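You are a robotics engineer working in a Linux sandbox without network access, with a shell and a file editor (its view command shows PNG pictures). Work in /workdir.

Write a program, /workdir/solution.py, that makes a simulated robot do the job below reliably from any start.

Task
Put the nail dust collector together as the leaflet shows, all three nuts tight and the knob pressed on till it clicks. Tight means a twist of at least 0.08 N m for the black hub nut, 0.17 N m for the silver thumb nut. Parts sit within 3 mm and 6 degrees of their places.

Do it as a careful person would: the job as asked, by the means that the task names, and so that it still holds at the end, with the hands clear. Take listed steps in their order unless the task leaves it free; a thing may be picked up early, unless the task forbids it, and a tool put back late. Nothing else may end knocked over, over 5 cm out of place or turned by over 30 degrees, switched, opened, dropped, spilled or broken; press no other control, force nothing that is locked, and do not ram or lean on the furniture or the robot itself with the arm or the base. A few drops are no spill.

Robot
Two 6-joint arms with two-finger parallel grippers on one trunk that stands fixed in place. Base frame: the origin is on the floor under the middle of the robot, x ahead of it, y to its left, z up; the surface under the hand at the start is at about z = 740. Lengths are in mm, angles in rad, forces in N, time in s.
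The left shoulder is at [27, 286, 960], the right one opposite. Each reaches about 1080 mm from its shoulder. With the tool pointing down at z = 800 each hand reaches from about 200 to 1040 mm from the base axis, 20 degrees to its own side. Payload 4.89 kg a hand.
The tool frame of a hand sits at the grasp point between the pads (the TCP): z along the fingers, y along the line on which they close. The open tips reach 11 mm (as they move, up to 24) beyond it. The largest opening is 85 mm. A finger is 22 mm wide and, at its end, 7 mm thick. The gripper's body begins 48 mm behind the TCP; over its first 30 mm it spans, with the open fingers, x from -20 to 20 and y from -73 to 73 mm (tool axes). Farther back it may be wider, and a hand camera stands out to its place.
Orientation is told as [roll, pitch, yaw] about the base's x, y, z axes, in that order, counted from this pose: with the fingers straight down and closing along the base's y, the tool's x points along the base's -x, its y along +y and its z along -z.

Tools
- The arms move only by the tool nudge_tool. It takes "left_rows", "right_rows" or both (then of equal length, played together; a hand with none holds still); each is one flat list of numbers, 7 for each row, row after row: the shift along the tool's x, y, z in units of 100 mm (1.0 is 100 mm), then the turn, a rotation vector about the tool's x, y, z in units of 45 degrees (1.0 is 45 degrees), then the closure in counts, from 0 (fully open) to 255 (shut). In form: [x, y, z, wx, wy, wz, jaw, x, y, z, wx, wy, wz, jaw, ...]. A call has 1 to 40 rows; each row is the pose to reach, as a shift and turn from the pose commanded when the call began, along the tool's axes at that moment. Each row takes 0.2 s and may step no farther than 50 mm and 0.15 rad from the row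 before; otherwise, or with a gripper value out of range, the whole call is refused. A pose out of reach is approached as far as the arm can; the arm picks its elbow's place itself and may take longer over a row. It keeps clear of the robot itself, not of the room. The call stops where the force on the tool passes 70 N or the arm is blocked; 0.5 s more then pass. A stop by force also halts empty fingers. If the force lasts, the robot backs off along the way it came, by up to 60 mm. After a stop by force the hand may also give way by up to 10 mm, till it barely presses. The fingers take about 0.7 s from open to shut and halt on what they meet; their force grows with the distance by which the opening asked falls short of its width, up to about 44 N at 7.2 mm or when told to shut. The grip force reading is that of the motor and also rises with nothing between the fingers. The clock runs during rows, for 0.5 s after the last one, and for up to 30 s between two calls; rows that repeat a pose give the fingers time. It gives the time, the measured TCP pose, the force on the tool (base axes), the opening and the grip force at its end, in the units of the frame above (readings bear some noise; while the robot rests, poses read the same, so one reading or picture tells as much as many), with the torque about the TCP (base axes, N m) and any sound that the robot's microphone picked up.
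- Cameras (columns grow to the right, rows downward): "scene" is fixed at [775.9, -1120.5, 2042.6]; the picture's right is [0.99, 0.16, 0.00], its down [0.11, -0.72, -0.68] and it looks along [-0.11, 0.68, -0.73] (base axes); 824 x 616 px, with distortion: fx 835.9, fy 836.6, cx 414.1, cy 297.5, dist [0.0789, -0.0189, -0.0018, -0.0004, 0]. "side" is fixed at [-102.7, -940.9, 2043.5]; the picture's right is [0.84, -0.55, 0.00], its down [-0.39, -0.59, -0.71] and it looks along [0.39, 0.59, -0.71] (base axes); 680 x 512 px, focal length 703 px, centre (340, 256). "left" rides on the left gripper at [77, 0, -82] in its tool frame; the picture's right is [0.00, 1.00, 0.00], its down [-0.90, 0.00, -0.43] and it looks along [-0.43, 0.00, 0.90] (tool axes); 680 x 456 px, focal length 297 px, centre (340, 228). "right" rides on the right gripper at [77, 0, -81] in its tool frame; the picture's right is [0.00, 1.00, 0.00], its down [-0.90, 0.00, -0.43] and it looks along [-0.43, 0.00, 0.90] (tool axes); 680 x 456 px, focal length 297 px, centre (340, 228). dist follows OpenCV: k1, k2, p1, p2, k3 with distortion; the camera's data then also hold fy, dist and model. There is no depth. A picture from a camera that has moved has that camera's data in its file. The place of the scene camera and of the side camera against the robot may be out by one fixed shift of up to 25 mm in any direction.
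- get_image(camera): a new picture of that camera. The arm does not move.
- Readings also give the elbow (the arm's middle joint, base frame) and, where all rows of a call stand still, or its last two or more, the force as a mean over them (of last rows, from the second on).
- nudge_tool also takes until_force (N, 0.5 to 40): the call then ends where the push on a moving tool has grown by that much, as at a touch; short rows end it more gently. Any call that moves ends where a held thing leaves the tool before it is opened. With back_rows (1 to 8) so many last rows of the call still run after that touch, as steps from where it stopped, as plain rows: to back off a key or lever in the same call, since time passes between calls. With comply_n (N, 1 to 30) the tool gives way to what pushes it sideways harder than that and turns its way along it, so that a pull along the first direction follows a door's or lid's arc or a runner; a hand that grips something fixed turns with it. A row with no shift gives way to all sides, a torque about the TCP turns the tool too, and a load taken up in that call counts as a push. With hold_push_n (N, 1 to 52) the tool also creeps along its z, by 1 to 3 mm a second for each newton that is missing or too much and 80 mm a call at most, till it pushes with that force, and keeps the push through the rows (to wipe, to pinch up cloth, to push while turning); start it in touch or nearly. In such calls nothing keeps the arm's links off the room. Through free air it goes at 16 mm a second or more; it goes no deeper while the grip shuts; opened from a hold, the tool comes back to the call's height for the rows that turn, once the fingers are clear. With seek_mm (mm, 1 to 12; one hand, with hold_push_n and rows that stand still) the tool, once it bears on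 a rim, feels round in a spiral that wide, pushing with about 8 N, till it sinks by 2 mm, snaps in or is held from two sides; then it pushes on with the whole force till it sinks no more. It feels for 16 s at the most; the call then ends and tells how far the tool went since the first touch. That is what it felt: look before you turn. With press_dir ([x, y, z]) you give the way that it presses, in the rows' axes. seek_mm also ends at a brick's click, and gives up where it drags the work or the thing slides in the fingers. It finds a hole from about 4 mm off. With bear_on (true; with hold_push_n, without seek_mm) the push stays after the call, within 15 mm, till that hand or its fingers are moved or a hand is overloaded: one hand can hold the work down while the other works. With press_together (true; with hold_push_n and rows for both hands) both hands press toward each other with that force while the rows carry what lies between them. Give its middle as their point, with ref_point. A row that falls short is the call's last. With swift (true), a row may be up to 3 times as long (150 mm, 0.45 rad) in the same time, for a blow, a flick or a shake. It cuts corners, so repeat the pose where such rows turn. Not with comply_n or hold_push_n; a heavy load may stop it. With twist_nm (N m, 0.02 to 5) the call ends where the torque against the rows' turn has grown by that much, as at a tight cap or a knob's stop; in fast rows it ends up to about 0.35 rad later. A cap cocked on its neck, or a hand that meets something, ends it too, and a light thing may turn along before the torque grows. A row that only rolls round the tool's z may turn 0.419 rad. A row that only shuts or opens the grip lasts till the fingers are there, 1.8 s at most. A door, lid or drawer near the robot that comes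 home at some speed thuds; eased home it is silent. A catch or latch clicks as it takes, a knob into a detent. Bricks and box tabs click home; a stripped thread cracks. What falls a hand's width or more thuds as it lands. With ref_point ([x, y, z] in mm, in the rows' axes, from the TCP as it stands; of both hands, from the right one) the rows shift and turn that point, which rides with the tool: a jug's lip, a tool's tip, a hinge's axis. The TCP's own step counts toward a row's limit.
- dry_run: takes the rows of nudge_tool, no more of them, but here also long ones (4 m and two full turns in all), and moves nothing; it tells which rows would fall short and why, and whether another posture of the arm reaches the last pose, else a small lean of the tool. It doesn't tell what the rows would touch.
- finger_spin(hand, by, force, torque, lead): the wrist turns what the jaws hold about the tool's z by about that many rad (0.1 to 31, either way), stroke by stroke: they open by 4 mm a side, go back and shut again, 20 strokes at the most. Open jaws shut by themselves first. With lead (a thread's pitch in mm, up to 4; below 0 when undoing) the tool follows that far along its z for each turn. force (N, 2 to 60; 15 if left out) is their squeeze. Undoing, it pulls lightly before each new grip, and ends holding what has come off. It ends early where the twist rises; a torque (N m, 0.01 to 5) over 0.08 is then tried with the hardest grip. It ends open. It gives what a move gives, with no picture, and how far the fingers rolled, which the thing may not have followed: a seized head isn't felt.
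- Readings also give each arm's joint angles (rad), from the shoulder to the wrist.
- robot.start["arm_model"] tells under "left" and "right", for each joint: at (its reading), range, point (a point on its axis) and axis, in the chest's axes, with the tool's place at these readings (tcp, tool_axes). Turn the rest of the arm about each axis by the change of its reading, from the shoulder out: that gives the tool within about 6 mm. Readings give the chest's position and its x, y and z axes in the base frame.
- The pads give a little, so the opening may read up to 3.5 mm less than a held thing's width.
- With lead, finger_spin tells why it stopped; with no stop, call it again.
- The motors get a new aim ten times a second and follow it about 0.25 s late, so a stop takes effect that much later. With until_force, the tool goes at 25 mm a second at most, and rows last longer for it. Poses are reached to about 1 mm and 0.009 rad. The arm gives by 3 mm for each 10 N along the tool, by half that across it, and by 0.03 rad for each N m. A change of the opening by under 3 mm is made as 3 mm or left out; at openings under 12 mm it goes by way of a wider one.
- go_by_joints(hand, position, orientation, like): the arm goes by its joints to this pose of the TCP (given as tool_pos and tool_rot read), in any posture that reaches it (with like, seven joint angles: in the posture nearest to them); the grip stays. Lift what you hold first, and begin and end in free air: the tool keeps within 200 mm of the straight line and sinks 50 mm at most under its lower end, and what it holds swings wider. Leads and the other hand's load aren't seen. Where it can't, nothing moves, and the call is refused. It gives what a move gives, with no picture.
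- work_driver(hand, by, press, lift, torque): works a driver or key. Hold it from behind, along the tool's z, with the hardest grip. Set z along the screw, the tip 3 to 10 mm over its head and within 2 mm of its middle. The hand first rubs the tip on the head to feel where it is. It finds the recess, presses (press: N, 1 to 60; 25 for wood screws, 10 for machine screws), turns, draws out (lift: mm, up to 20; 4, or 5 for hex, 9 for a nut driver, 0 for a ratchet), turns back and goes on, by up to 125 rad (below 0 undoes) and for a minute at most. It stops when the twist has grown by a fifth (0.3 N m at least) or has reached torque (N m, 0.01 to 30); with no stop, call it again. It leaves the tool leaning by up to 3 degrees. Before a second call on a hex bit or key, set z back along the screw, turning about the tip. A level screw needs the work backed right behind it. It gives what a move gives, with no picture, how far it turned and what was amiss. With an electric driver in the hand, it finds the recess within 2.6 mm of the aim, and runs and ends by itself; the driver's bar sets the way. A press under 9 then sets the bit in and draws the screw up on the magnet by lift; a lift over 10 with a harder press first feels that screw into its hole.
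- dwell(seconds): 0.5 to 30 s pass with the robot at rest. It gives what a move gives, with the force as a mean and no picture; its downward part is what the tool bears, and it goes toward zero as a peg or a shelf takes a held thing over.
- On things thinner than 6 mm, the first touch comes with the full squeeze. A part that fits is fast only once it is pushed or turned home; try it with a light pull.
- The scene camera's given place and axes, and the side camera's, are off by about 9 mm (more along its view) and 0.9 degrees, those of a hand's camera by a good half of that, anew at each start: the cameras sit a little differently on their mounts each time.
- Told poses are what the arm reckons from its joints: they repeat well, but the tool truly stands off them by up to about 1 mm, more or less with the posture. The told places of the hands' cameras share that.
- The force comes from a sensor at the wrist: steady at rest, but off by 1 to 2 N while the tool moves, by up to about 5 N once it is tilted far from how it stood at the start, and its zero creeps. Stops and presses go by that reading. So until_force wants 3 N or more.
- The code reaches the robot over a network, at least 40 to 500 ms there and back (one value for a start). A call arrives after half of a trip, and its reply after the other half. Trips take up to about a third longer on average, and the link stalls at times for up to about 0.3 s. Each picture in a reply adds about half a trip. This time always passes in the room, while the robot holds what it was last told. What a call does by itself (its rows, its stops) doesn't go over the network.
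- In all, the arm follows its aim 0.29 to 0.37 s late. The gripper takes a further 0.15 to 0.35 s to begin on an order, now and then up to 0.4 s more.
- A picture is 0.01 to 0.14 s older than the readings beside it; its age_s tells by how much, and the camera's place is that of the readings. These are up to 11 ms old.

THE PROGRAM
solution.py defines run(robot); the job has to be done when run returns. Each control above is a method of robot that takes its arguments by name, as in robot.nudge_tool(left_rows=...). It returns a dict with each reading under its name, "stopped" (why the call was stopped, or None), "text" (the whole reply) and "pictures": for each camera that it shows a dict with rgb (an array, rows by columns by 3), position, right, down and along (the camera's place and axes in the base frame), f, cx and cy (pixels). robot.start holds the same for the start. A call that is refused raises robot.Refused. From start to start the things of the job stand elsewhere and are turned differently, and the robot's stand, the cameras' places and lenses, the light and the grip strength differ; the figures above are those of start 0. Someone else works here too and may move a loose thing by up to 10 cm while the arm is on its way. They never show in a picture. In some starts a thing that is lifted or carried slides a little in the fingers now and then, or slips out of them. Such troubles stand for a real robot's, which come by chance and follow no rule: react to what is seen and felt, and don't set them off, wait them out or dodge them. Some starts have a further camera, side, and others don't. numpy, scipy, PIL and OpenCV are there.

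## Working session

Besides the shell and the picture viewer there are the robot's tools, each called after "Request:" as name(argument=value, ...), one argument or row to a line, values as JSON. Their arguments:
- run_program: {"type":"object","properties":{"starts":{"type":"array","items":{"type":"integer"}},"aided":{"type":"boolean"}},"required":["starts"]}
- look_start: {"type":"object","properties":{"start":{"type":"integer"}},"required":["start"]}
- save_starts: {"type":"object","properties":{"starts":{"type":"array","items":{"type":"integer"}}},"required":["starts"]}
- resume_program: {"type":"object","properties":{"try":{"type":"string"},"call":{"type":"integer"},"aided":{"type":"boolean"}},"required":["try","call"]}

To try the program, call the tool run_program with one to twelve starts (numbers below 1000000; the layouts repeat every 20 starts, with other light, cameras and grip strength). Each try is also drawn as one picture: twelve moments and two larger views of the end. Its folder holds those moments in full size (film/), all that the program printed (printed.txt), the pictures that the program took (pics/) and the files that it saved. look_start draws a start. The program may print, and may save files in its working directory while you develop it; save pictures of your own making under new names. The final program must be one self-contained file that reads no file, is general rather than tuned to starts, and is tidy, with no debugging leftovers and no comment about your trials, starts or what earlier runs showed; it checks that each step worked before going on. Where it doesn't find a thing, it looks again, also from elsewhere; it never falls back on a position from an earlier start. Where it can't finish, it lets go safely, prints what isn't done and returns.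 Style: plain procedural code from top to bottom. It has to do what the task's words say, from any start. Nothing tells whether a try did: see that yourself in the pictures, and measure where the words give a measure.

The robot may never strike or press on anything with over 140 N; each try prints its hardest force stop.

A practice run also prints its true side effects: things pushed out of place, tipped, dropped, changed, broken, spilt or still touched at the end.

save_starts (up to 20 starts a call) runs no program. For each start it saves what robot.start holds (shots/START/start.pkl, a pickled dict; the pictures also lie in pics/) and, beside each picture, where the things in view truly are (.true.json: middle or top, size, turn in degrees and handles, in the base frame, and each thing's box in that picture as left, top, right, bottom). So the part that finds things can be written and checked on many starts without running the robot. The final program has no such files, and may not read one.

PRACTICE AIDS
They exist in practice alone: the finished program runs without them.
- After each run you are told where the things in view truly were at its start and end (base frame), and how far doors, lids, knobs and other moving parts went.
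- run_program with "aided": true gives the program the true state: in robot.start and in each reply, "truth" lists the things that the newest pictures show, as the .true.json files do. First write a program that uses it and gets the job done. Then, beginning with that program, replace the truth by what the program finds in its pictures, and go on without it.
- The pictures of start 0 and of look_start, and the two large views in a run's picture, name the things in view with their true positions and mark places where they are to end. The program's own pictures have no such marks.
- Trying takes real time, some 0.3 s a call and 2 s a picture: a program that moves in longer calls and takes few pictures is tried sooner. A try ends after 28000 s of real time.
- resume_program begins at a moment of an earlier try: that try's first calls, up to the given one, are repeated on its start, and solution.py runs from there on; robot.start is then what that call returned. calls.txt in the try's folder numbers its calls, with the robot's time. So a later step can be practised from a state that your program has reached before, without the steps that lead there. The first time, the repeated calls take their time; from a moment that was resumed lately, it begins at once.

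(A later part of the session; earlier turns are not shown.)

```bash
cd /workdir && ls -la . dev runs && wc -l dev/*.py && cat dev/build.sh && cat dev/a_core.py
```

```text
.:
total 96
drwxr-xr-x  8 agent agent  4096 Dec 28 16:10 .
drwxr-xr-x 22 root  root   4096 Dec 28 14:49 ..
drwxr-xr-x  2 agent agent  4096 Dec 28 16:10 __pycache__
drwxr-xr-x  3 agent agent  4096 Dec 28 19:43 dev
drwxr-xr-x  2 agent agent  4096 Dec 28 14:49 pics
drwxr-xr-x 29 agent agent  4096 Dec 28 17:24 runs
drwxr-xr-x 42 agent agent  4096 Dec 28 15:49 shots
-rw-r--r--  1 agent agent 64254 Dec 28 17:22 solution.py
drwxr-xr-x  3 agent agent  4096 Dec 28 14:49 start0

dev:
total 16776
drwxr-xr-x 3 agent agent    4096 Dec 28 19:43 .
drwxr-xr-x 8 agent agent    4096 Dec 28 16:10 ..
-rw-r--r-- 1 agent agent     982 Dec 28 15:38 G.pkl
-rw-r--r-- 1 agent agent   25027 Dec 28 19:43 a_core.py
-rw-r--r-- 1 agent agent   10494 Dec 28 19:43 b_find.py
-rw-r--r-- 1 agent agent     960 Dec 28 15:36 ba.py
-rw-r--r-- 1 agent agent    2410 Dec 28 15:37 ba2.py
-rw-r--r-- 1 agent agent     199 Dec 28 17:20 build.sh
-rw-r--r-- 1 agent agent    9713 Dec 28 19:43 c_look.py
-rw-r--r-- 1 agent agent     837 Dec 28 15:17 chk.py
-rw-r--r-- 1 agent agent   22947 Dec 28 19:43 d_handle.py
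-rw-r--r-- 1 agent agent    5533 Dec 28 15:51 exp1.py
-rw-r--r-- 1 agent agent   11016 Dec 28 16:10 exp2.py
-rw-r--r-- 1 agent agent    4930 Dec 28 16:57 exp3.py
-rw-r--r-- 1 agent agent    1003 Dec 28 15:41 fing.py
-rw-r--r-- 1 agent agent    5907 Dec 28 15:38 geo.py
-rw-r--r-- 1 agent agent    4661 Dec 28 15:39 geo2.py
-rw-r--r-- 1 agent agent     600 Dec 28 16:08 left0.pkl
-rw-r--r-- 1 agent agent    1425 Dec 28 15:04 lib0.py
-rw-r--r-- 1 agent agent 2308475 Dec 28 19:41 m1.png
-rw-r--r-- 1 agent agent 3161340 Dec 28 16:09 m2.png
-rw-r--r-- 1 agent agent 2912260 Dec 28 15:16 m3.png
-rw-r--r-- 1 agent agent     856 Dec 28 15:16 mont.py
-rw-r--r-- 1 agent agent     922 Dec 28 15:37 o1.py
-rw-r--r-- 1 agent agent    2919 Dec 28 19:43 off.py
drwxr-xr-x 2 agent agent    4096 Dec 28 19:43 old1
-rwxr-xr-x 1 agent agent     460 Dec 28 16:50 pl.sh
-rw-r--r-- 1 agent agent    1698 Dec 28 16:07 reach.py
-rw-r--r-- 1 agent agent 4203232 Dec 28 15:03 sc0.png
-rw-r--r-- 1 agent agent 4324753 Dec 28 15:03 sc10.png
-rw-r--r-- 1 agent agent     772 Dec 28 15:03 summ.py
-rw-r--r-- 1 agent agent    1442 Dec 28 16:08 t1.py
-rw-r--r-- 1 agent agent     936 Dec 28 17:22 t10.py
-rw-r--r-- 1 agent agent     863 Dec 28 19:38 t11.py
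-rw-r--r-- 1 agent agent     617 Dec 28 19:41 t12.py
-rw-r--r-- 1 agent agent     587 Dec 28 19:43 t13.py
-rw-r--r-- 1 agent agent    1096 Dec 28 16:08 t2.py
-rw-r--r-- 1 agent agent     467 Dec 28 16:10 t3.py
-rw-r--r-- 1 agent agent     193 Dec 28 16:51 t4.py
-rw-r--r-- 1 agent agent    1066 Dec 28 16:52 t5.py
-rw-r--r-- 1 agent agent    1900 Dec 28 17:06 t6.py
-rw-r--r-- 1 agent agent    2683 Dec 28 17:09 t7.py
-rw-r--r-- 1 agent agent    1437 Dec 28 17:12 t8.py
-rw-r--r-- 1 agent agent    1434 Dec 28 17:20 t9.py
-rw-r--r-- 1 agent agent     923 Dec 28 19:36 v.py
-rw-r--r-- 1 agent agent     240 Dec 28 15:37 x0.npy
-rw-r--r-- 1 agent agent    2494 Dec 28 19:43 z_log.py

runs:
total 124
drwxr-xr-x 29 agent agent  4096 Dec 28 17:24 .
drwxr-xr-x  8 agent agent  4096 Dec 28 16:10 ..
drwxr-xr-x  4 agent agent  4096 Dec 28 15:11 002_start0
drwxr-xr-x  4 agent agent  4096 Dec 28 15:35 003_start0
drwxr-xr-x  4 agent agent  4096 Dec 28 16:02 005_start0
drwxr-xr-x  4 agent agent  4096 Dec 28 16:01 005_start2
drwxr-xr-x  4 agent agent  4096 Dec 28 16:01 005_start3
drwxr-xr-x  4 agent agent  4096 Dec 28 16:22 006_start0
drwxr-xr-x  4 agent agent  4096 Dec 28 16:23 006_start13
drwxr-xr-x  4 agent agent  4096 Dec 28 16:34 006_start14
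drwxr-xr-x  4 agent agent  4096 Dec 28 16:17 006_start2
drwxr-xr-x  4 agent agent  4096 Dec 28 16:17 006_start3
drwxr-xr-x  4 agent agent  4096 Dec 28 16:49 006_start9
drwxr-xr-x  4 agent agent  4096 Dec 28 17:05 007_start20
drwxr-xr-x  4 agent agent  4096 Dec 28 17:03 007_start24
drwxr-xr-x  4 agent agent  4096 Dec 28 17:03 007_start25
drwxr-xr-x  4 agent agent  4096 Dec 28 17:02 007_start27
drwxr-xr-x  4 agent agent  4096 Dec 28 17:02 007_start28
drwxr-xr-x  4 agent agent  4096 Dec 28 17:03 007_start30
drwxr-xr-x  4 agent agent  4096 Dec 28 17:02 007_start31
drwxr-xr-x  4 agent agent  4096 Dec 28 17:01 007_start32
drwxr-xr-x  4 agent agent  4096 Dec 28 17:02 007_start35
drwxr-xr-x  4 agent agent  4096 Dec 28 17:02 007_start37
drwxr-xr-x  4 agent agent  4096 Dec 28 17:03 007_start38
drwxr-xr-x  4 agent agent  4096 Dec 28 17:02 007_start39
drwxr-xr-x  4 agent agent 12288 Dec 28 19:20 008_start40
drwxr-xr-x  4 agent agent  4096 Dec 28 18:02 008_start42
drwxr-xr-x  4 agent agent  4096 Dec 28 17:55 008_start45
drwxr-xr-x  4 agent agent  4096 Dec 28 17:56 008_start47
   610 dev/a_core.py
   188 dev/b_find.py
    14 dev/ba.py
    41 dev/ba2.py
   203 dev/c_look.py
    16 dev/chk.py
   488 dev/d_handle.py
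    78 dev/exp1.py
   157 dev/exp2.py
    77 dev/exp3.py
    12 dev/fing.py
    86 dev/geo.py
    59 dev/geo2.py
    29 dev/lib0.py
    16 dev/mont.py
    12 dev/o1.py
    47 dev/off.py
    28 dev/reach.py
    12 dev/summ.py
    17 dev/t1.py
    13 dev/t10.py
    13 dev/t11.py
    11 dev/t12.py
     6 dev/t13.py
    21 dev/t2.py
     7 dev/t3.py
     2 dev/t4.py
    14 dev/t5.py
    24 dev/t6.py
    38 dev/t7.py
    19 dev/t8.py
    17 dev/t9.py
    16 dev/v.py
    42 dev/z_log.py
  2433 total
#!/bin/bash
cd /workdir; cat dev/a_core.py dev/b_find.py dev/c_look.py dev/d_handle.py dev/z_log.py $@ > solution.py; python3 -c "import ast;ast.parse(open('solution.py').read())"; wc -l solution.py
"""Puts the nail dust collector together in the order of its leaflet.

Poses are 4 x 4 matrices in the base frame (mm).  A part's frame has its origin in the middle
of its underside; the housing's lies under the middle of the fan well, x along the two studs.
"""
from types import SimpleNamespace as Record

import cv2
import numpy as np
from scipy.optimize import least_squares
from scipy.spatial.transform import Rotation

UP = np.array([0.0, 0.0, 1.0])
TOOL_DOWN = np.diag([-1.0, 1.0, -1.0])
CAMERA_AXES = np.array([[0.0, -0.90283, -0.43], [1.0, 0.0, 0.0], [0.0, -0.43, 0.90283]])
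CAMERA_PLACE = np.array([77.05, 0.0, -81.7])
OPEN = 86.0
SHUT = 0.0
REACH = 805.0
SWING = 2.2
CLEAR = 104.0

job = Record()
arms = {}


class Trouble(Exception):
    """A go at a step that went wrong."""


class HousingMoved(Trouble):
    def __str__(self):
        return "the housing is not where it was"


class Slipped(Trouble):
    def __str__(self):
        return "it slipped out of the fingers"


class Lost(Trouble):
    """A part that no picture shows."""


# ---------------------------------------------------------------- poses

def pose(place=(0, 0, 0), axes=None):
    result = np.eye(4)
    result[:3, 3] = place
    if axes is not None:
        result[:3, :3] = axes
    return result


def turn(vector):
    return Rotation.from_rotvec(vector).as_matrix()


def turn_of(axes):
    return Rotation.from_matrix(axes[:3, :3]).as_rotvec()


def flat(place, yaw=0.0):
    return pose(place, turn(UP * yaw))


def inverse(frame):
    return pose(-frame[:3, 3] @ frame[:3, :3], frame[:3, :3].T)


def apply(frame, points):
    return np.asarray(points, float) @ frame[:3, :3].T + frame[:3, 3]


def shifted(frame, by):
    return pose(frame[:3, 3] + by, frame[:3, :3])


def at_height(frame, z):
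    return shifted(frame, UP * (z - frame[2, 3]))


def wrap(angle, period=2 * np.pi):
    return (angle + period / 2) % period - period / 2


def yaw_of(frame):
    """Heading of a part or of a tool, taken from its y axis."""
    return np.arctan2(-frame[0, 1], frame[1, 1])


def tilt_of(frame):
    return np.arccos(min(1.0, frame[2, 2]))


def tool_axes(yaw, pitch=0.0):
    return turn(UP * yaw) @ turn([0, pitch, 0]) @ TOOL_DOWN


def leaning(axis):
    """The smallest turn that takes straight up to this axis."""
    side = np.cross(UP, axis)
    size = np.linalg.norm(side)
    return turn((side / size if size > 1e-9 else np.array([1.0, 0, 0])) * np.arctan2(size, axis[2]))


# ---------------------------------------------------------------- the arms

def send(control, **arguments):
    """Makes a call and keeps its readings."""
    job.reply = getattr(job.robot, control)(**arguments)
    job.heard += str(job.reply.get("heard") or "")
    return job.reply


def reading(hand, name):
    return np.array(job.reply[f"{hand}_{name}"], float)


def told_pose(hand):
    return pose(reading(hand, "tool_pos"), Rotation.from_euler("xyz", reading(hand, "tool_rot")).as_matrix() @ TOOL_DOWN)


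def tool_pose(hand):
    """The tool's pose, in the frame that this hand's camera measures in."""
    return shifted(told_pose(hand), arms[hand].bias)


def counts(gap):
    return float(np.clip(round((86.5 - gap) / 0.34), 0, 255)) if gap < OPEN else 0.0


def tip_depth(gap):
    """How far the finger tips reach beyond the TCP at this opening."""
    return np.sqrt(57.15 ** 2 - (gap / 2 - 5.8) ** 2) - 33.5


def between(start, goal, share):
    """A pose on the way; the heading never passes through the wrist's stop at half a turn."""
    yaw0, yaw1 = yaw_of(start), yaw_of(goal)
    rest0, rest1 = turn(-UP * yaw0) @ start[:3, :3], turn(-UP * yaw1) @ goal[:3, :3]
    axes = turn(UP * (yaw0 + share * (yaw1 - yaw0))) @ turn(share * turn_of(rest1 @ rest0.T)) @ rest0
    return pose(start[:3, 3] + share * (goal[:3, 3] - start[:3, 3]), axes)


def leg(start, goal, step, angle_step):
    middle = between(start, goal, 0.5)
    angle = sum(np.linalg.norm(turn_of(inverse(a) @ b)) for a, b in ((start, middle), (middle, goal)))
    count = int(max(1, np.ceil(np.linalg.norm(goal[:3, 3] - start[:3, 3]) / step), np.ceil(angle / angle_step)))
    return [between(start, goal, (i + 1) / count) for i in range(count)]


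def move(hand, *goals, gap=None, step=45.0, rest=0, **options):
    """Takes the tool through these poses.  Tells whether a touch that was asked for ended it."""
    arm = arms[hand]
    arm.gap = arm.gap if gap is None else gap
    poses = [arm.aim]
    for goal in goals:
        poses += leg(poses[-1], goal, step, 0.135)
    poses = poses[1:] + poses[-1:] * rest
    while poses:
        rows, start = [], arm.aim
        while poses and len(rows) < 40 * 7 and (not rows or np.linalg.norm(rows[-4:-1]) < 3.2):
            arm.aim, poses = poses[0], poses[1:]
            change = inverse(start) @ arm.aim
            rows += [*(change[:3, 3] / 100), *(turn_of(change) / (np.pi / 4)), counts(arm.gap)]
        reply = send("nudge_tool", **{f"{hand}_rows": [round(float(x), 6) for x in rows]}, **options)
        if "as much as was asked" in (reply["stopped"] or ""):
            way = arm.aim[:3, 3] - start[:3, 3]
            arm.aim = shifted(arm.aim, way * (way @ (tool_pose(hand) - arm.aim)[:3, 3]) / max(way @ way, 1e-9))
            arm.doubt[2, 2] += 2.0
            return True
        if reply["stopped"] or "out of reach" in reply["text"]:
            reset_aim(hand)
            if "left the tool" in (reply["stopped"] or ""):
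                raise Slipped
            raise Trouble(reply["stopped"] or "a pose is out of reach")
    return False


def reset_aim(hand):
    """After a stop, the commanded pose is only known to lie near the measured one."""
    arm = arms[hand]
    arm.aim, arm.doubt = tool_pose(hand), np.diag([1.0] * 3 + [0.012] * 3) ** 2
    arm.rested = arm.aim[:3, 3]


def refine_aim(hand):
    """Rows count from the commanded pose, so a Kalman filter keeps track of it whenever the hand rests in free air."""
    arm, tool = arms[hand], tool_pose(hand)
    lever = np.eye(6)
    lever[:3, 3:] = np.cross(np.eye(3), arm.aim[:3, 3] - arm.rested).T
    doubt = lever @ arm.doubt @ lever.T + np.diag([0.12] * 3 + [0.0003] * 3) ** 2
    gain = doubt @ np.linalg.inv(doubt + np.diag([0.3] * 3 + [0.005] * 3) ** 2)
    change = gain @ np.r_[(tool - arm.aim)[:3, 3], turn_of(tool @ inverse(arm.aim))]
    arm.aim = pose(arm.aim[:3, 3] + change[:3], turn(change[3:]) @ arm.aim[:3, :3])
    arm.doubt, arm.rested = doubt - gain @ doubt, arm.aim[:3, 3]


def lower(hand, z, force=6, step=5.0):
    """Goes straight down to this height, or to a touch.  Tells whether it touched."""
    return move(hand, at_height(arms[hand].aim, z), step=step, until_force=force)


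def travel(hand, goal, gap=None, step=45.0):
    """Goes to a pose in free air, no lower than either end, and comes to rest there."""
    arm = arms[hand]
    rise = goal[2, 3] - arm.aim[2, 3]
    move(hand, *[within_reach(hand, at_height(arm.aim, goal[2, 3]))] * int(rise > 20), goal, gap=gap, step=step, rest=1)
    refine_aim(hand)


def set_gap(hand, gap):
    move(hand, arms[hand].aim, gap=gap)
    return float(reading(hand, "finger_gap"))


def stretch(hand, tool):
    """How far the arm's two long links must reach for this pose of the tool."""
    arm = arms[hand]
    wrist = tool[:3, 3] - 242 * tool[:3, 2] - arm.shoulder
    bearing = np.arctan2(wrist[1], wrist[0]) + arm.side * np.arcsin(min(1, 134 / np.hypot(*wrist[:2])))
    across = np.array([-np.sin(bearing), np.cos(bearing), 0])
    link = np.cross(tool[:3, 2], across)
    return np.linalg.norm(wrist + arm.side * 134 * across - 100 * link / np.linalg.norm(link))


def within_reach(hand, tool):
    inward = (arms[hand].shoulder - tool[:3, 3]) * [1, 1, 0]
    while stretch(hand, tool) > REACH:
        tool = shifted(tool, 3 * inward / np.linalg.norm(inward))
    return tool


def reaches(hand, place):
    return stretch(hand, pose([*place[:2], job.table + CLEAR + 35], TOOL_DOWN)) < REACH


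def park(hand):
    travel(hand, pose([450, 520 * arms[hand].side, job.table + 210], TOOL_DOWN))
    arms[hand].parked = True


def call_on(hand):
    """Gets the other arm out of the way of this one."""
    for other in arms:
        if other != hand and not arms[other].parked:
            park(other)
    arms[hand].parked = False


# ---------------------------------------------------------------- pictures

def make_view(hand, shot, gap):
    left, _, right = np.linalg.svd(np.array([shot["right"], shot["down"], shot["along"]], float).T)
    rgb = np.asarray(shot["rgb"], np.float32)
    smooth = cv2.GaussianBlur(rgb, (0, 0), 0.7)
    view = Record(hand=hand, told=pose(shot["position"], left @ right), rgb=smooth, gap=gap, focal=shot["f"],
                  centre=np.array([shot["cx"], shot["cy"]]) - 0.5, fields={})
    view.covered = cover(view, [apply(view_tool(view), hull) for hull in gripper_hulls(gap)])
    return view


def look(hand):
    shot = job.robot.get_image(camera=hand)["pictures"][hand]
    return make_view(hand, shot, float(reading(hand, "finger_gap")))


def view_camera(view):
    return view.told @ arms[view.hand].mount


def view_tool(view):
    return view.told @ inverse(pose(arms[view.hand].camera_place, CAMERA_AXES))


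def project(view, points):
    local = apply(inverse(view_camera(view)), points)
    return local[..., :2] / np.maximum(local[..., 2:], 1.0) * view.focal + view.centre


def box_corners(x0, x1, y0, y1, z0, z1):
    return np.array([(x, y, z) for x in (x0, x1) for y in (y0, y1) for z in (z0, z1)], float)
< truncated lines 415-426 >
...n=3):
    """The part of the picture that these convex bodies hide."""
    mask = np.zeros(view.rgb.shape[:2], np.uint8)
    for hull in hulls:
        outline = np.clip(project(view, hull), -5000, 5000).astype(np.int32)
        cv2.fillConvexPoly(mask, cv2.convexHull(outline), 1)
    return cv2.dilate(mask, np.ones((2 * margin + 1,) * 2, np.uint8)) > 0


def in_sight(view, pixels, covered=None):
    covered = view.covered if covered is None else covered
    limit = np.array(covered.shape[::-1]) - 4
    inside = ((pixels > 3) & (pixels < limit)).all(-1)
    index = np.clip(pixels + 0.5, 0, limit).astype(int)
    return inside & ~covered[index[..., 1], index[..., 0]]


def sample(image, pixels):
    pixels = pixels.astype(np.float32)
    return cv2.remap(image, pixels[..., 0], pixels[..., 1], cv2.INTER_LINEAR, borderMode=cv2.BORDER_REPLICATE)


# ---------------------------------------------------------------- edge models
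# An edge sample is a point, a tangent (anticlockwise from above) and a shade:
# 1 where the inside is the brighter side, -1 where it is the darker, 0 where that varies.

def line(a, b, spacing, shade=0, trim=2.0):
    a, b = np.array(a, float), np.array(b, float)
    length = np.linalg.norm(b - a)
    along = np.linspace(trim, length - trim, max(2, int(length / spacing)))[:, None]
    return np.c_[a + along * (b - a) / length, np.tile([*((b - a) / length), shade], (len(along), 1))]


def rectangle(x0, x1, y0, y1, z, spacing, shade=0, trim=3.0):
    corners = [(x0, y0, z), (x1, y0, z), (x1, y1, z), (x0, y1, z)]
    return np.vstack([line(corners[i - 1], corners[i], spacing, shade, trim) for i in range(4)])


def square(half, z, spacing, shade=0):
    return rectangle(-half, half, -half, half, z, spacing, shade)


def circle(radius, z, count, shade=0, x=0.0, y=0.0):
    angle = np.arange(count) * 2 * np.pi / count
    zero = np.zeros(count)
    return np.c_[x + radius * np.cos(angle), y + radius * np.sin(angle), zero + z, -np.sin(angle), np.cos(angle), zero, zero + shade]


def flanks(radius, z0, z1, eye, spacing, shade=0, x=0.0, y=0.0):
    """The two lines at which an upright cylinder turns away from the eye."""
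    bearing = np.arctan2(eye[1] - y, eye[0] - x)
    distance = np.hypot(eye[0] - x, eye[1] - y)
    if distance < 1.5 * radius:
        return np.zeros((0, 7))
    spread = np.arccos(radius / distance)
    a, b = [(x + radius * np.cos(t), y + radius * np.sin(t)) for t in (bearing + spread, bearing - spread)]
    return np.vstack([line((*a, z0), (*a, z1), spacing, shade, 1.0), line((*b, z1), (*b, z0), spacing, shade, 1.0)])


def faces_eye(edges, eye):
    towards = eye - edges[:, :3]
    return towards[:, 0] * edges[:, 4] - towards[:, 1] * edges[:, 3] > 0


def near(edges, eye):
    return edges[faces_eye(edges, eye)]


def far(edges, eye):
    return edges[~faces_eye(edges, eye)]


def in_the_open(points, eye, boxes):
    """Which points lie behind none of the boxes."""
    ray = (eye - points)[:, None]
    ray[np.abs(ray) < 1e-9] = 1e-9
    boxes = np.array(boxes, float)
    low, high = (boxes[:, 0::2] + 0.5 - points[:, None]) / ray, (boxes[:, 1::2] - 0.5 - points[:, None]) / ray
    return (np.maximum(low, high).min(2) < np.maximum(np.minimum(low, high).max(2), 0)).all(1)


def unhidden(edges, eye, boxes):
    return edges[in_the_open(edges[:, :3], eye, boxes)] if boxes else edges


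def behind_disc(edges, eye, radius, z):
    share = (z - edges[:, 2]) / (eye[2] - edges[:, 2])
    crossing = edges[:, :2] + share[:, None] * (eye[:2] - edges[:, :2])
    return (share > 1e-6) & (share < 1) & (np.hypot(*crossing.T) < radius)


RIM = 53.0
OUTLINE = (-94.3, 94.3, -125.5, 71.1)
WELL = 60.5
WELL_FLOOR = 8.0
RECESS = (-85.3, 36.8, -118.5, -77.1)
RECESS_FLOOR = 47.0
STUD_X = 78.7
STUD_TOP = 88.0
STEM = (66.5, -98.0)
STEM_TOP = 63.0
WALLS = [(OUTLINE[0], -WELL, -70, OUTLINE[3], 0, RIM), (WELL, OUTLINE[1], -70, OUTLINE[3], 0, RIM),
         (*OUTLINE[:2], WELL, OUTLINE[3], 0, RIM), (*OUTLINE[:2], RECESS[3], -WELL, 0, RIM)]
DECK = (*OUTLINE[:3], -WELL, 0, RECESS_FLOOR)
BODY = WALLS + [(*OUTLINE[:3], -WELL, 0, RIM), (*OUTLINE, 0, 13), (STEM[0] - 5, STEM[0] + 5, STEM[1] - 5, STEM[1] + 5, 0, STEM_TOP),
                *[(x - 5, x + 5, -5, 5, 0, STUD_TOP) for x in (-STUD_X, STUD_X)]]
FILTER_FLOOR = 54.0
GRILLE_FLOOR = 74.0


def fitted(name):
    return any(seat.part.name == name for seat in job.taken)


def fitted_bulk(above=0.0):
    """Boxes round the fitted parts that reach over this height."""
    return [box for seat in job.taken for box in seat.bulk if box[5] > above]


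def clear_of_housing(points, eye):
    """Which of these base-frame points the housing does not hide."""
    to_housing = inverse(job.housing)
    return in_the_open(apply(to_housing, points), apply(to_housing, eye), WALLS + [DECK] + fitted_bulk(RIM))


def housing_edges(eye):
    edges = [rectangle(*OUTLINE, RIM, 7, 1, 5), square(WELL, RIM, 7, -1), rectangle(*RECESS, RIM, 7, -1)]
    if not fitted("motor"):
        edges += [far(square(26.2, 13, 4, -1), eye), near(square(26.2, 8.5, 4, -1), eye),
                  near(square(20.8, 13, 4, 1), eye), far(square(20.8, 8.3, 4, 1), eye)]
    for x in (-STUD_X, STUD_X):
        edges.append(flanks(3, 78, STUD_TOP - 1, eye, 1, 0, x) if fitted("filter") else flanks(3, RIM + 1, 76, eye, 3, -1, x))
    return unhidden(np.vstack(edges), eye, WALLS + fitted_bulk())


def assembly_edges(eye):
    """The housing with whatever covers it."""
    for name, model, z in (("grille", grille_edges, GRILLE_FLOOR), ("filter", filter_edges, FILTER_FLOOR)):
        if fitted(name):
            lid = model(eye - UP * z) + [0, 0, z, 0, 0, 0, 0]
            return np.vstack([housing_edges(eye), unhidden(lid, eye, fitted_bulk(80))])
    return housing_edges(eye)


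def motor_edges(eye):
    corners = [line((x, y, 0), (x, y, 14), 3) for x in (-19.8, 19.8) for y in (-19.8, 19.8)] * int(eye[2] < 0.5 * np.hypot(*eye[:2]))
    edges = np.vstack([square(19.85, 13.8, 2.5), square(20, 0.3, 4), flanks(3, 15, 40, eye, 2), *corners])
    return unhidden(edges, eye, [(-20, 20, -20, 20, 0.1, 14)])


def fan_edges(eye):
    return np.vstack([circle(14.5, 16, 36), circle(3.15, 16, 20, -1)])


def nut_edges(eye, radius, height, shade):
    """A knurled head with a hole, on a narrower collar."""
    top = circle(radius - 0.9, height, 40)
    lower, collar = circle(radius - 0.2, 4.2, 30, shade * np.sign(eye[2] - 4.2)), circle(8.0, 0, 24, shade * np.sign(eye[2]))
    sides = [flanks(radius - 0.2, 4, height - 1, eye, 1.5, shade)]
    if eye[2] > height:
        collar = near(collar, eye)
        rim = circle(radius - 0.3, height - 0.6, 40, shade)
        edges = [near(top, eye), far(rim, eye), circle(3.15, height, 20, -1), near(lower, eye),
                 collar[~behind_disc(collar, eye, radius + 0.3, 4.2)]]
    elif eye[2] < 0:
        edges = [near(top, eye), circle(3.15, 0, 20, 1), collar, lower[~behind_disc(lower, eye, 8.4, 0)]]
    else:
        edges = [near(top, eye), near(lower, eye), near(collar, eye)]
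    return np.vstack(edges + sides)


def hub_nut_edges(eye):
    return nut_edges(eye, 11.0, 13.0, -1)


def thumb_nut_edges(eye):
    return nut_edges(eye, 12.4, 14.0, 0)


def knob_edges(eye):
    top, bottom = circle(12.1, 17, 40), circle(13.1, 0.2, 40)
    rim = circle(12.8, 16.5, 40)
    if eye[2] > 17:
        return np.vstack([near(top, eye), far(rim, eye), near(bottom, eye), flanks(13.2, 0, 16, eye, 1.5)])
    return np.vstack([near(top, eye), bottom if eye[2] < 0 else near(bottom, eye), flanks(13.2, 0, 16, eye, 1.5)])


def filter_edges(eye):
    return np.vstack([far(rectangle(-92, 92, -67, 67, 20, 5, -1), eye), near(rectangle(-92, 92, -67, 67, 0, 7, -1), eye),
                      near(rectangle(-92, 92, -67, 67, 20, 7), eye),
                      rectangle(6, 64.7, -61, 61, 20, 6), rectangle(-64.7, -6, -61, 61, 20, 6),
                      circle(3.7, 20, 16, -1, -STUD_X), circle(3.7, 20, 16, -1, STUD_X)])


def grille_edges(eye):
    return np.vstack([rectangle(-92, 92, -67, 67, 2.5, 4), rectangle(-5, 5, -18, 18, 18, 3, 0, 1.5),
                      circle(3.7, 2.5, 16, 0, -STUD_X), circle(3.7, 2.5, 16, 0, STUD_X)])


PAD_ROUND = 8.0


def pad_edges(eye):
    """The black base, and the outline of the cushion, whose edges are rounded."""
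    cushion = rectangle(-59.5 + PAD_ROUND, 59.5 - PAD_ROUND, -19.5 + PAD_ROUND, 19.5 - PAD_ROUND, 33 - PAD_ROUND, 3, 0, 1.0)
    cushion = far(cushion, eye)
    normal = np.cross(cushion[:, 3:6], eye - cushion[:, :3])
    cushion[:, :3] += PAD_ROUND * normal / np.linalg.norm(normal, axis=1)[:, None]
    return np.vstack([cushion, near(rectangle(-58.8, 58.8, -18.7, 18.7, 0.5, 4, -1), eye)])


# ---------------------------------------------------------------- fitting models to pictures

def seen_edges(model, frame, view, hide=None):
    """The model's samples in the picture: base-frame points, pixels, outward normals and shades."""
    edges = model(apply(inverse(frame), view_camera(view)[:3, 3]))
    points = apply(frame, edges[:, :3])
    pixels = project(view, points)
    tangent = project(view, apply(frame, edges[:, :3] + 0.1 * edges[:, 3:6])) - pixels
    normals = np.c_[-tangent[:, 1], tangent[:, 0]] / (np.linalg.norm(tangent, axis=1)[:, None] + 1e-12)
    keep = in_sight(view, pixels, None if hide is None else view.covered | hide)
    return points[keep], pixels[keep], normals[keep], edges[keep, 6]


def find_edges(view, pixels, normals, shades, span):
    """Offset along its normal, and contrast, of the best edge near each pixel."""
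    offsets = np.arange(-span - 1, span + 1.01, 0.5)
    across = pixels[:, None] + offsets[None, :, None] * normals[:, None]
    along = np.c_[normals[:, 1], -normals[:, 0]][:, None]
    profile = sum(sample(view.rgb, across + k * along) for k in (-1, 0, 1)) / 3
    change = profile[:, 2:] - profile[:, :-2]
    contrast = np.linalg.norm(change, axis=2) * (change.sum(2) * shades[:, None] <= 0)
    before, middle, after = contrast[:, :-2], contrast[:, 1:-1], contrast[:, 2:]
    merit = np.sqrt(middle) * ((middle >= before) & (middle > after)) * np.exp(-0.7 * (offsets[2:-2] / span) ** 2)
    pick = np.arange(len(pixels)), merit.argmax(1)
    fraction = 0.25 * (before[pick] - after[pick]) / np.minimum(before[pick] - 2 * middle[pick] + after[pick], -1e-6)
    return offsets[2:-2][pick[1]] + np.clip(fraction, -0.5, 0.5), middle[pick] * (merit[pick] > 0)


def fit(model, guess, views, loose, spans=(4, 3, 2, 1.5, 1.5), hide=None, mount=False):
    """Moves a model onto the edges in the views.

    loose: how far the guess may be out along x, y, z (mm) and about them (rad).  With mount, the
    camera's seat on its hand is solved for as well.  Gives the pose and the share of edges found.
    """
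    arm = arms[views[0].hand]
    frame, support = guess.copy(), 0.0
    stiffness = 1 / np.r_[loose, [8.0] * 3, [0.02] * 3][:12 if mount else 6]
    for span in spans:
        slopes, offsets, weights, total = [], [], [], 0
        for view in views:
            camera, samples = view_camera(view), seen_edges(model, frame, view, hide)
            total += len(samples[0])
            if model not in (housing_edges, assembly_edges):
                keep = clear_of_housing(samples[0], camera[:3, 3])
                samples = [values[keep] for values in samples]
            points, pixels, normals, shades = samples
            if len(points) < 4:
                continue
            offset, contrast = find_edges(view, pixels, normals, shades, span)
            local = apply(inverse(camera), points)
            slope = np.c_[normals, -np.sum(normals * local[:, :2], 1) / local[:, 2]] * view.focal / local[:, 2:]
            outer = slope @ camera[:3, :3].T
            slopes.append(np.c_[outer, np.cross(points - frame[:3, 3], outer), -slope, np.cross(slope, local)][:, :len(stiffness)])
            offsets.append(offset)
            weights.append(np.clip((contrast - 2.5) / 8, 0, 1))
        if sum(map(len, offsets)) < 12:
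            return guess.copy(), 0.0
        slopes, offsets, weights = np.vstack(slopes), np.concatenate(offsets), np.concatenate(weights)
        drift = np.r_[frame[:3, 3] - guess[:3, 3], turn_of(frame[:3, :3] @ guess[:3, :3].T), arm.mount[:3, 3], turn_of(arm.mount)]
        change = np.zeros(len(stiffness))
        for scale in (span / 2, span / 3, span / 4, span / 4):
            robust = weights / (1 + ((offsets - slopes @ change) / scale) ** 2)
            change = np.linalg.solve(slopes.T @ (slopes * robust[:, None]) + np.diag(stiffness ** 2),
                                     slopes.T @ (robust * offsets) - stiffness ** 2 * drift[:len(stiffness)])
        frame = pose(frame[:3, 3] + change[:3], turn(change[3:6]) @ frame[:3, :3])
        if mount:
            arm.mount = arm.mount @ pose(change[6:9], turn(change[9:]))
        support = float(np.sum((np.abs(offsets - slopes @ change) < 0.9) * np.minimum(1, 3 * weights)) / max(len(offsets), total / 2))
    return frame, support


def edge_field(view, blur):
    """For each pixel, the direction of the edge there as a doubled angle; short where the edge is faint."""
    if blur not in view.fields:
        dx, dy = (cv2.Sobel(view.rgb, cv2.CV_32F, *order) / 8 for order in ((1, 0), (0, 1)))
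        xx, yy, xy = (dx * dx).sum(2), (dy * dy).sum(2), (dx * dy).sum(2)
        field = np.dstack([xx - yy, 2 * xy]) / (xx + yy + 5.0 ** 2)[..., None] * ~view.covered[..., None]
        view.fields[blur] = cv2.GaussianBlur(field.astype(np.float32), (0, 0), blur)
    return view.fields[blur]


def patch(reach, step):
    """Level shifts that cover a disc."""
    ticks = np.arange(-(reach // step), reach // step + 1) * step
    return np.array([(x, y, 0.0) for x in ticks for y in ticks if np.hypot(x, y) <= reach])


def slide(model, guesses, views, shifts, blur=1.0, hide=None):
    """Tries the model at each guess with each shift.  Gives the pose that matches best, and its score."""
    best, best_score = guesses[0], 0.0
    for frame in guesses:
        total, count = np.zeros(len(shifts)), 0
        for view in views:
            points, _, normals, _ = seen_edges(model, frame, view, hide)
            if len(points):
                to_camera = inverse(view_camera(view))
                local = apply(to_camera, points).astype(np.float32) + (shifts @ to_camera[:3, :3].T).astype(np.float32)[:, None]
                pixels = local[..., :2] * (np.float32(view.focal) / local[..., 2:]) + view.centre.astype(np.float32)
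                doubled = np.c_[normals[:, 0] ** 2 - normals[:, 1] ** 2, 2 * normals[:, 0] * normals[:, 1]]
                total += sample(edge_field(view, blur), pixels).reshape(len(shifts), -1) @ doubled.ravel().astype(np.float32)
                count += len(points)
        score = total / (count + 20)
        if score.max() > best_score:
            best, best_score = shifted(frame, shifts[score.argmax()]), score.max()
    return best, best_score
```

```bash
cd /workdir && cat dev/b_find.py
```

```text
# ---------------------------------------------------------------- the parts
# colour: log(red / green), log(blue / green), their spread, and the range of log brightness against the table.
# size: radius of the whole part; face: height of what shows that colour, and its share of that circle.
# period: the turn after which the part looks the same, 0 for a round one.
# width, top, depth: what the fingers take, how high that reaches, and how far down they go on it.

def define(name, edges, colour, size, face, period, width=0.0, top=0.0, depth=0.0):
    return Record(name=name, edges=edges, colour=colour, size=size, face=face, period=period, width=width, top=top, depth=depth)


BOARD_TOP = 8.0
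WOOD = (0.2, -0.33, 0.08, -0.9, 2.0)
BOARD = (-0.15, 0.13, 0.07, -0.8, 2.0)
HOUSING = define("housing", assembly_edges, (0.0, 0.0, 0.06, -0.2, 2.0), 135.0, (RIM, 0.75), 2 * np.pi)
MOTOR = define("motor", motor_edges, (0.0, 0.02, 0.06, -0.4, 2.0), 29.0, (14.0, 0.75), np.pi / 2, 40.0, 14.0, 9.0)
FAN = define("fan", fan_edges, (-0.85, -0.07, 0.3, -1.0, 2.0), 53.0, (14.0, 0.65), 0.0, 30.0, 16.0, 5.0)
HUB_NUT = define("hub nut", hub_nut_edges, (0.0, 0.0, 0.12, -9.0, -0.5), 12.0, (12.0, 0.8), 0.0, 22.0, 13.0, 8.0)
FILTER = define("filter", filter_edges, (0.0, 0.02, 0.07, -1.2, 0.0), 114.0, (20.0, 0.5), np.pi, 12.0, 20.0, 9.0)
GRILLE = define("grille", grille_edges, (0.18, -0.58, 0.09, -0.8, 2.0), 114.0, (3.0, 0.25), np.pi, 11.0, 18.0, 10.0)
THUMB_NUT = define("thumb nut", thumb_nut_edges, (0.04, -0.04, 0.085, -1.2, 2.0), 13.5, (13.0, 0.8), 0.0, 24.6, 14.0, 9.0)
KNOB = define("knob", knob_edges, (0.72, 0.33, 0.2, -1.6, 2.0), 15.0, (15.0, 0.9), 0.0, 26.0, 17.0, 11.0)
PAD = define("pad", pad_edges, (0.2, 0.04, 0.07, -0.5, 2.0), 63.0, (28.0, 0.45), np.pi, 39.0, 33.0, 12.0)

LEVEL = (5, 5, 3, 1e-3, 1e-3, 0.1)
FREE = (4, 4, 4, 0.3, 0.3, 0.3)
IN_HAND = (1, 1, 1, 0.03, 0.03, 0.03)
GRID = 2.0
AREA = np.dstack(np.meshgrid(np.arange(330, 980, GRID), np.arange(-740, 800, GRID), indexing="ij"))


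# ---------------------------------------------------------------- finding things

def likeness(view, colour):
    """For each pixel, from 0 to 1, how well it matches a colour.  The table's wood gives the white balance."""
    red, blue, spread, darkest, brightest = colour
    arm, logs = arms[view.hand], np.log(view.rgb + 4)
    if arm.balance is None:
        shown = logs[~view.covered]
        warmth = shown[:, 0] - shown[:, 2]
        arm.balance = np.median(shown[warmth > np.percentile(warmth, 80) - 0.15], 0) - [WOOD[0], 0, WOOD[1]]
    levels = logs - (arm.balance + [red, 0, blue]).astype(np.float32)
    # A channel near white may be clipped, and truly brighter than it reads.
    levels = np.minimum(levels + 0.012 * np.clip(view.rgb - 238, 0, 10), levels.max(2, keepdims=True))
    green = levels[..., 1]
    match = np.exp(-((levels[..., 0] - green) ** 2 + (levels[..., 2] - green) ** 2) / (2 * spread ** 2))
    return match * np.clip(np.minimum(green - darkest, brightest - green) / 0.2 + 0.5, 0, 1)


def bareness(view):
    """For each pixel, how well it matches the bare table or a bare parts board."""
    return np.maximum(likeness(view, WOOD), likeness(view, BOARD))


def level_pixels(view, z, grid=AREA):
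    return project(view, np.dstack([grid, np.full(grid.shape[:2], z)]))


def disc_mean(values, seen, outer, inner=0.0):
    """The mean of what is seen in a disc or ring round each grid point; less where little of it is seen."""
    ticks = np.arange(-(outer // GRID), outer // GRID + 1) * GRID
    radius = np.hypot(ticks[:, None], ticks)
    kernel = ((radius <= outer) & (radius >= inner)).astype(np.float32)
    total, count = (cv2.filter2D(x.astype(np.float32), -1, kernel, borderType=cv2.BORDER_CONSTANT) for x in (values * seen, seen))
    return total / np.maximum(count, 0.7 * kernel.sum())


def stand_out(part, view, image, pixels):
    """How much higher an image reads where the part would be than round it, for each point of a level grid."""
    seen, values = in_sight(view, pixels), sample(image, pixels)
    return (disc_mean(values, seen, 0.88 * part.size) - disc_mean(values, seen, part.size + 13, part.size + 4)) / part.face[1]


def peaks(score, places, spacing, count, least):
    """The places with the highest scores, and those scores."""
    found = []
    while len(found) < count and score.max() > least:
        place = places[np.unravel_index(score.argmax(), score.shape)]
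        found.append((place, min(1.0, score.max())))
        score = score * (np.linalg.norm(places - place, axis=-1) > spacing)
    return found


def blobs(part, view, wanted):
    """The places on the table, among the wanted ones, where the part's colour stands out most."""
    pixels, bare = level_pixels(view, job.table + BOARD_TOP / 2 + part.face[0]), bareness(view)
    score = wanted * stand_out(part, view, 1 - bare if part is HOUSING and fitted("filter") else likeness(view, part.colour), pixels)
    if part.size < 30:
        score *= np.clip(0.4 + 1.5 * disc_mean(sample(bare, pixels), in_sight(view, pixels), part.size + 13, part.size + 4), 0, 1)
    return peaks(score, AREA, 1.2 * part.size, 2 if part.size > 50 else 4, 0.25)


def middle_of(part, frame):
    return apply(frame, (0, (OUTLINE[2] + OUTLINE[3]) / 2 if part is HOUSING else 0, part.top / 2))


def spun(frame, angles, about):
    return [frame @ pose(about) @ flat((0, 0, 0), angle) @ pose(-about) for angle in angles]


def match_upright(part, place, view, reach):
    """The upright pose near this place that suits the picture best, and the share of its edges found."""
    middle = middle_of(part, np.eye(4)) * [1, 1, 0]
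    step = 4.0 if part.size > 100 else 2.0
    angles = np.arange(0, part.period, 1.3 * step / part.size) if part.period else [0.0]
    frame, _ = slide(part.edges, spun(pose(place - middle), angles, middle), [view], patch(reach, step), step / 2)
    angles = np.arange(-2, 3) * 0.4 * step / part.size if part.period else [0.0]
    frame, _ = slide(part.edges, spun(frame, angles, middle), [view], patch(step, step / 3))
    return fit(part.edges, frame, [view], LEVEL)


def apart(place, other):
    return np.linalg.norm(np.asarray(place)[..., :2] - np.asarray(other)[:2], axis=-1)


def sightings(part, view, wanted):
    """Poses at which this picture may show the part standing on the table, each with its merit."""
    found, floor = [], job.table + (0 if part is HOUSING else BOARD_TOP / 2)
    for place, colour in blobs(part, view, wanted):
        frame, support = match_upright(part, np.array([*place, floor]), view, 4 + part.size * (0.5 if part is GRILLE else 0.25))
        found.append((frame, colour * support))
    return found


def attitudes(part, yaw, wide):
    """The ways in which a part may lie, roughly at this heading."""
    tilts = [0, 22, 45, 68, 90, 125, 158, 180] if part.size < 30 else [0, 11, 22, 33, 44] if wide else [0, 8, 16, 25]
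    turns = np.arange(-4, 5) * 7 if wide else np.array([-4, 0, 4])
    found = []
    for tilt in np.radians(tilts):
        count = max(1, int(15 * np.sin(tilt) + 3 * (0 < tilt < 3)))
        for bearing in np.arange(count) * 2 * np.pi / count:
            lean = turn(tilt * np.array([np.cos(bearing), np.sin(bearing), 0]))
            headings = yaw + turns / part.size if part.period and (part.size > 30 or tilt < 0.5) else [bearing]
            found += [lean @ turn(UP * heading) for heading in headings]
    return found


def match_any(part, guess, views, wide=False):
    """The pose near a guess, at any lean, that suits pictures from several sides best, and the share of its edges found."""
    step = 1.7 if part.size < 30 else part.size / 22 if wide else 2.5
    shifts = np.vstack([patch(4 * step, step) + UP * step * k for k in range(-4, 5)])
    middle = middle_of(part, guess)
    tries = [slide(part.edges, [pose(middle, axes) @ pose((0, 0, -part.top / 2))], views, shifts, step)
             for axes in attitudes(part, yaw_of(guess), wide)]
    starts = [guess] + [frame for frame, _ in sorted(tries, key=lambda item: -item[1])[:16 if wide else 8]]
    spans = (8, 6, 5) * (step > 3) + (4, 3, 3, 2, 2, 1.5, 1.5)
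    return max((fit(part.edges, frame, views, FREE, spans) for frame in starts), key=lambda item: item[1])


def terrain(places):
    """How high the housing and what is fitted to it stand over the table at these places."""
    local = apply(inverse(job.housing), np.dstack([places, np.zeros(places.shape[:2])]))
    return np.max([box[5] * within(local[..., :2], box[:4]) for box in BODY + fitted_bulk()], 0)


def within(points, box, margin=0.0):
    return ((points > np.array(box[0::2]) - margin) & (points < np.array(box[1::2]) + margin)).all(-1)


def at_a_fitted_nut(places):
    """Which places lie by a thumb nut that is on already."""
    nuts = [apart(places, apply(job.housing, seat.place)) < 14 for seat in job.taken if seat.part is THUMB_NUT]
    return np.any(nuts + [np.zeros(places.shape[:-1], bool)], 0)


def hunt(part, views, last):
    """Searches pictures from several sides for a part that may have fallen anywhere round its last pose.

    It shows by its colour, or, on something of the same colour, by its edges.  Gives its pose and a merit.
    """
    ticks = np.arange(-190, 191, GRID)
    grid = last[:2, 3] + np.dstack(np.meshgrid(ticks, ticks, indexing="ij"))
    heights = np.arange(6, 110, 6.0)
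    over = heights[:, None, None] - terrain(grid) - part.top / 2
    wanted = (over > -8) & (over < 12 + 0.6 * part.size) & (apart(grid, last[:3, 3]) < 150) & ~at_a_fitted_nut(grid)
    places = np.stack([np.dstack([grid, np.full(grid.shape[:2], job.table + z)]) for z in heights])
    colours = [likeness(view, part.colour) for view in views]
    outlines = [colour * 2 * np.linalg.norm(edge_field(view, 1.0), axis=2) for view, colour in zip(views, colours)]
    found = []
    for images in [colours] + [outlines] * (part in (MOTOR, THUMB_NUT)):
        score = np.mean([[stand_out(part, view, image, project(view, level)) for level in places] for view, image in zip(views, images)], 0)
        for place, merit in peaks(score * wanted, places, 0.8 * part.size, 3 if part.size < 30 else 1, 0.08):
            frame, support = match_any(part, flat(place - UP * part.top / 2, yaw_of(last)), views, True)
            trace(f"hunt {place} {merit:.2f}", frame, support)
            found.append((frame, (support + 0.2 * merit) * ~at_a_fitted_nut(frame[:3, 3])))
    return max(found, key=lambda item: item[1], default=(last, 0.0))
```

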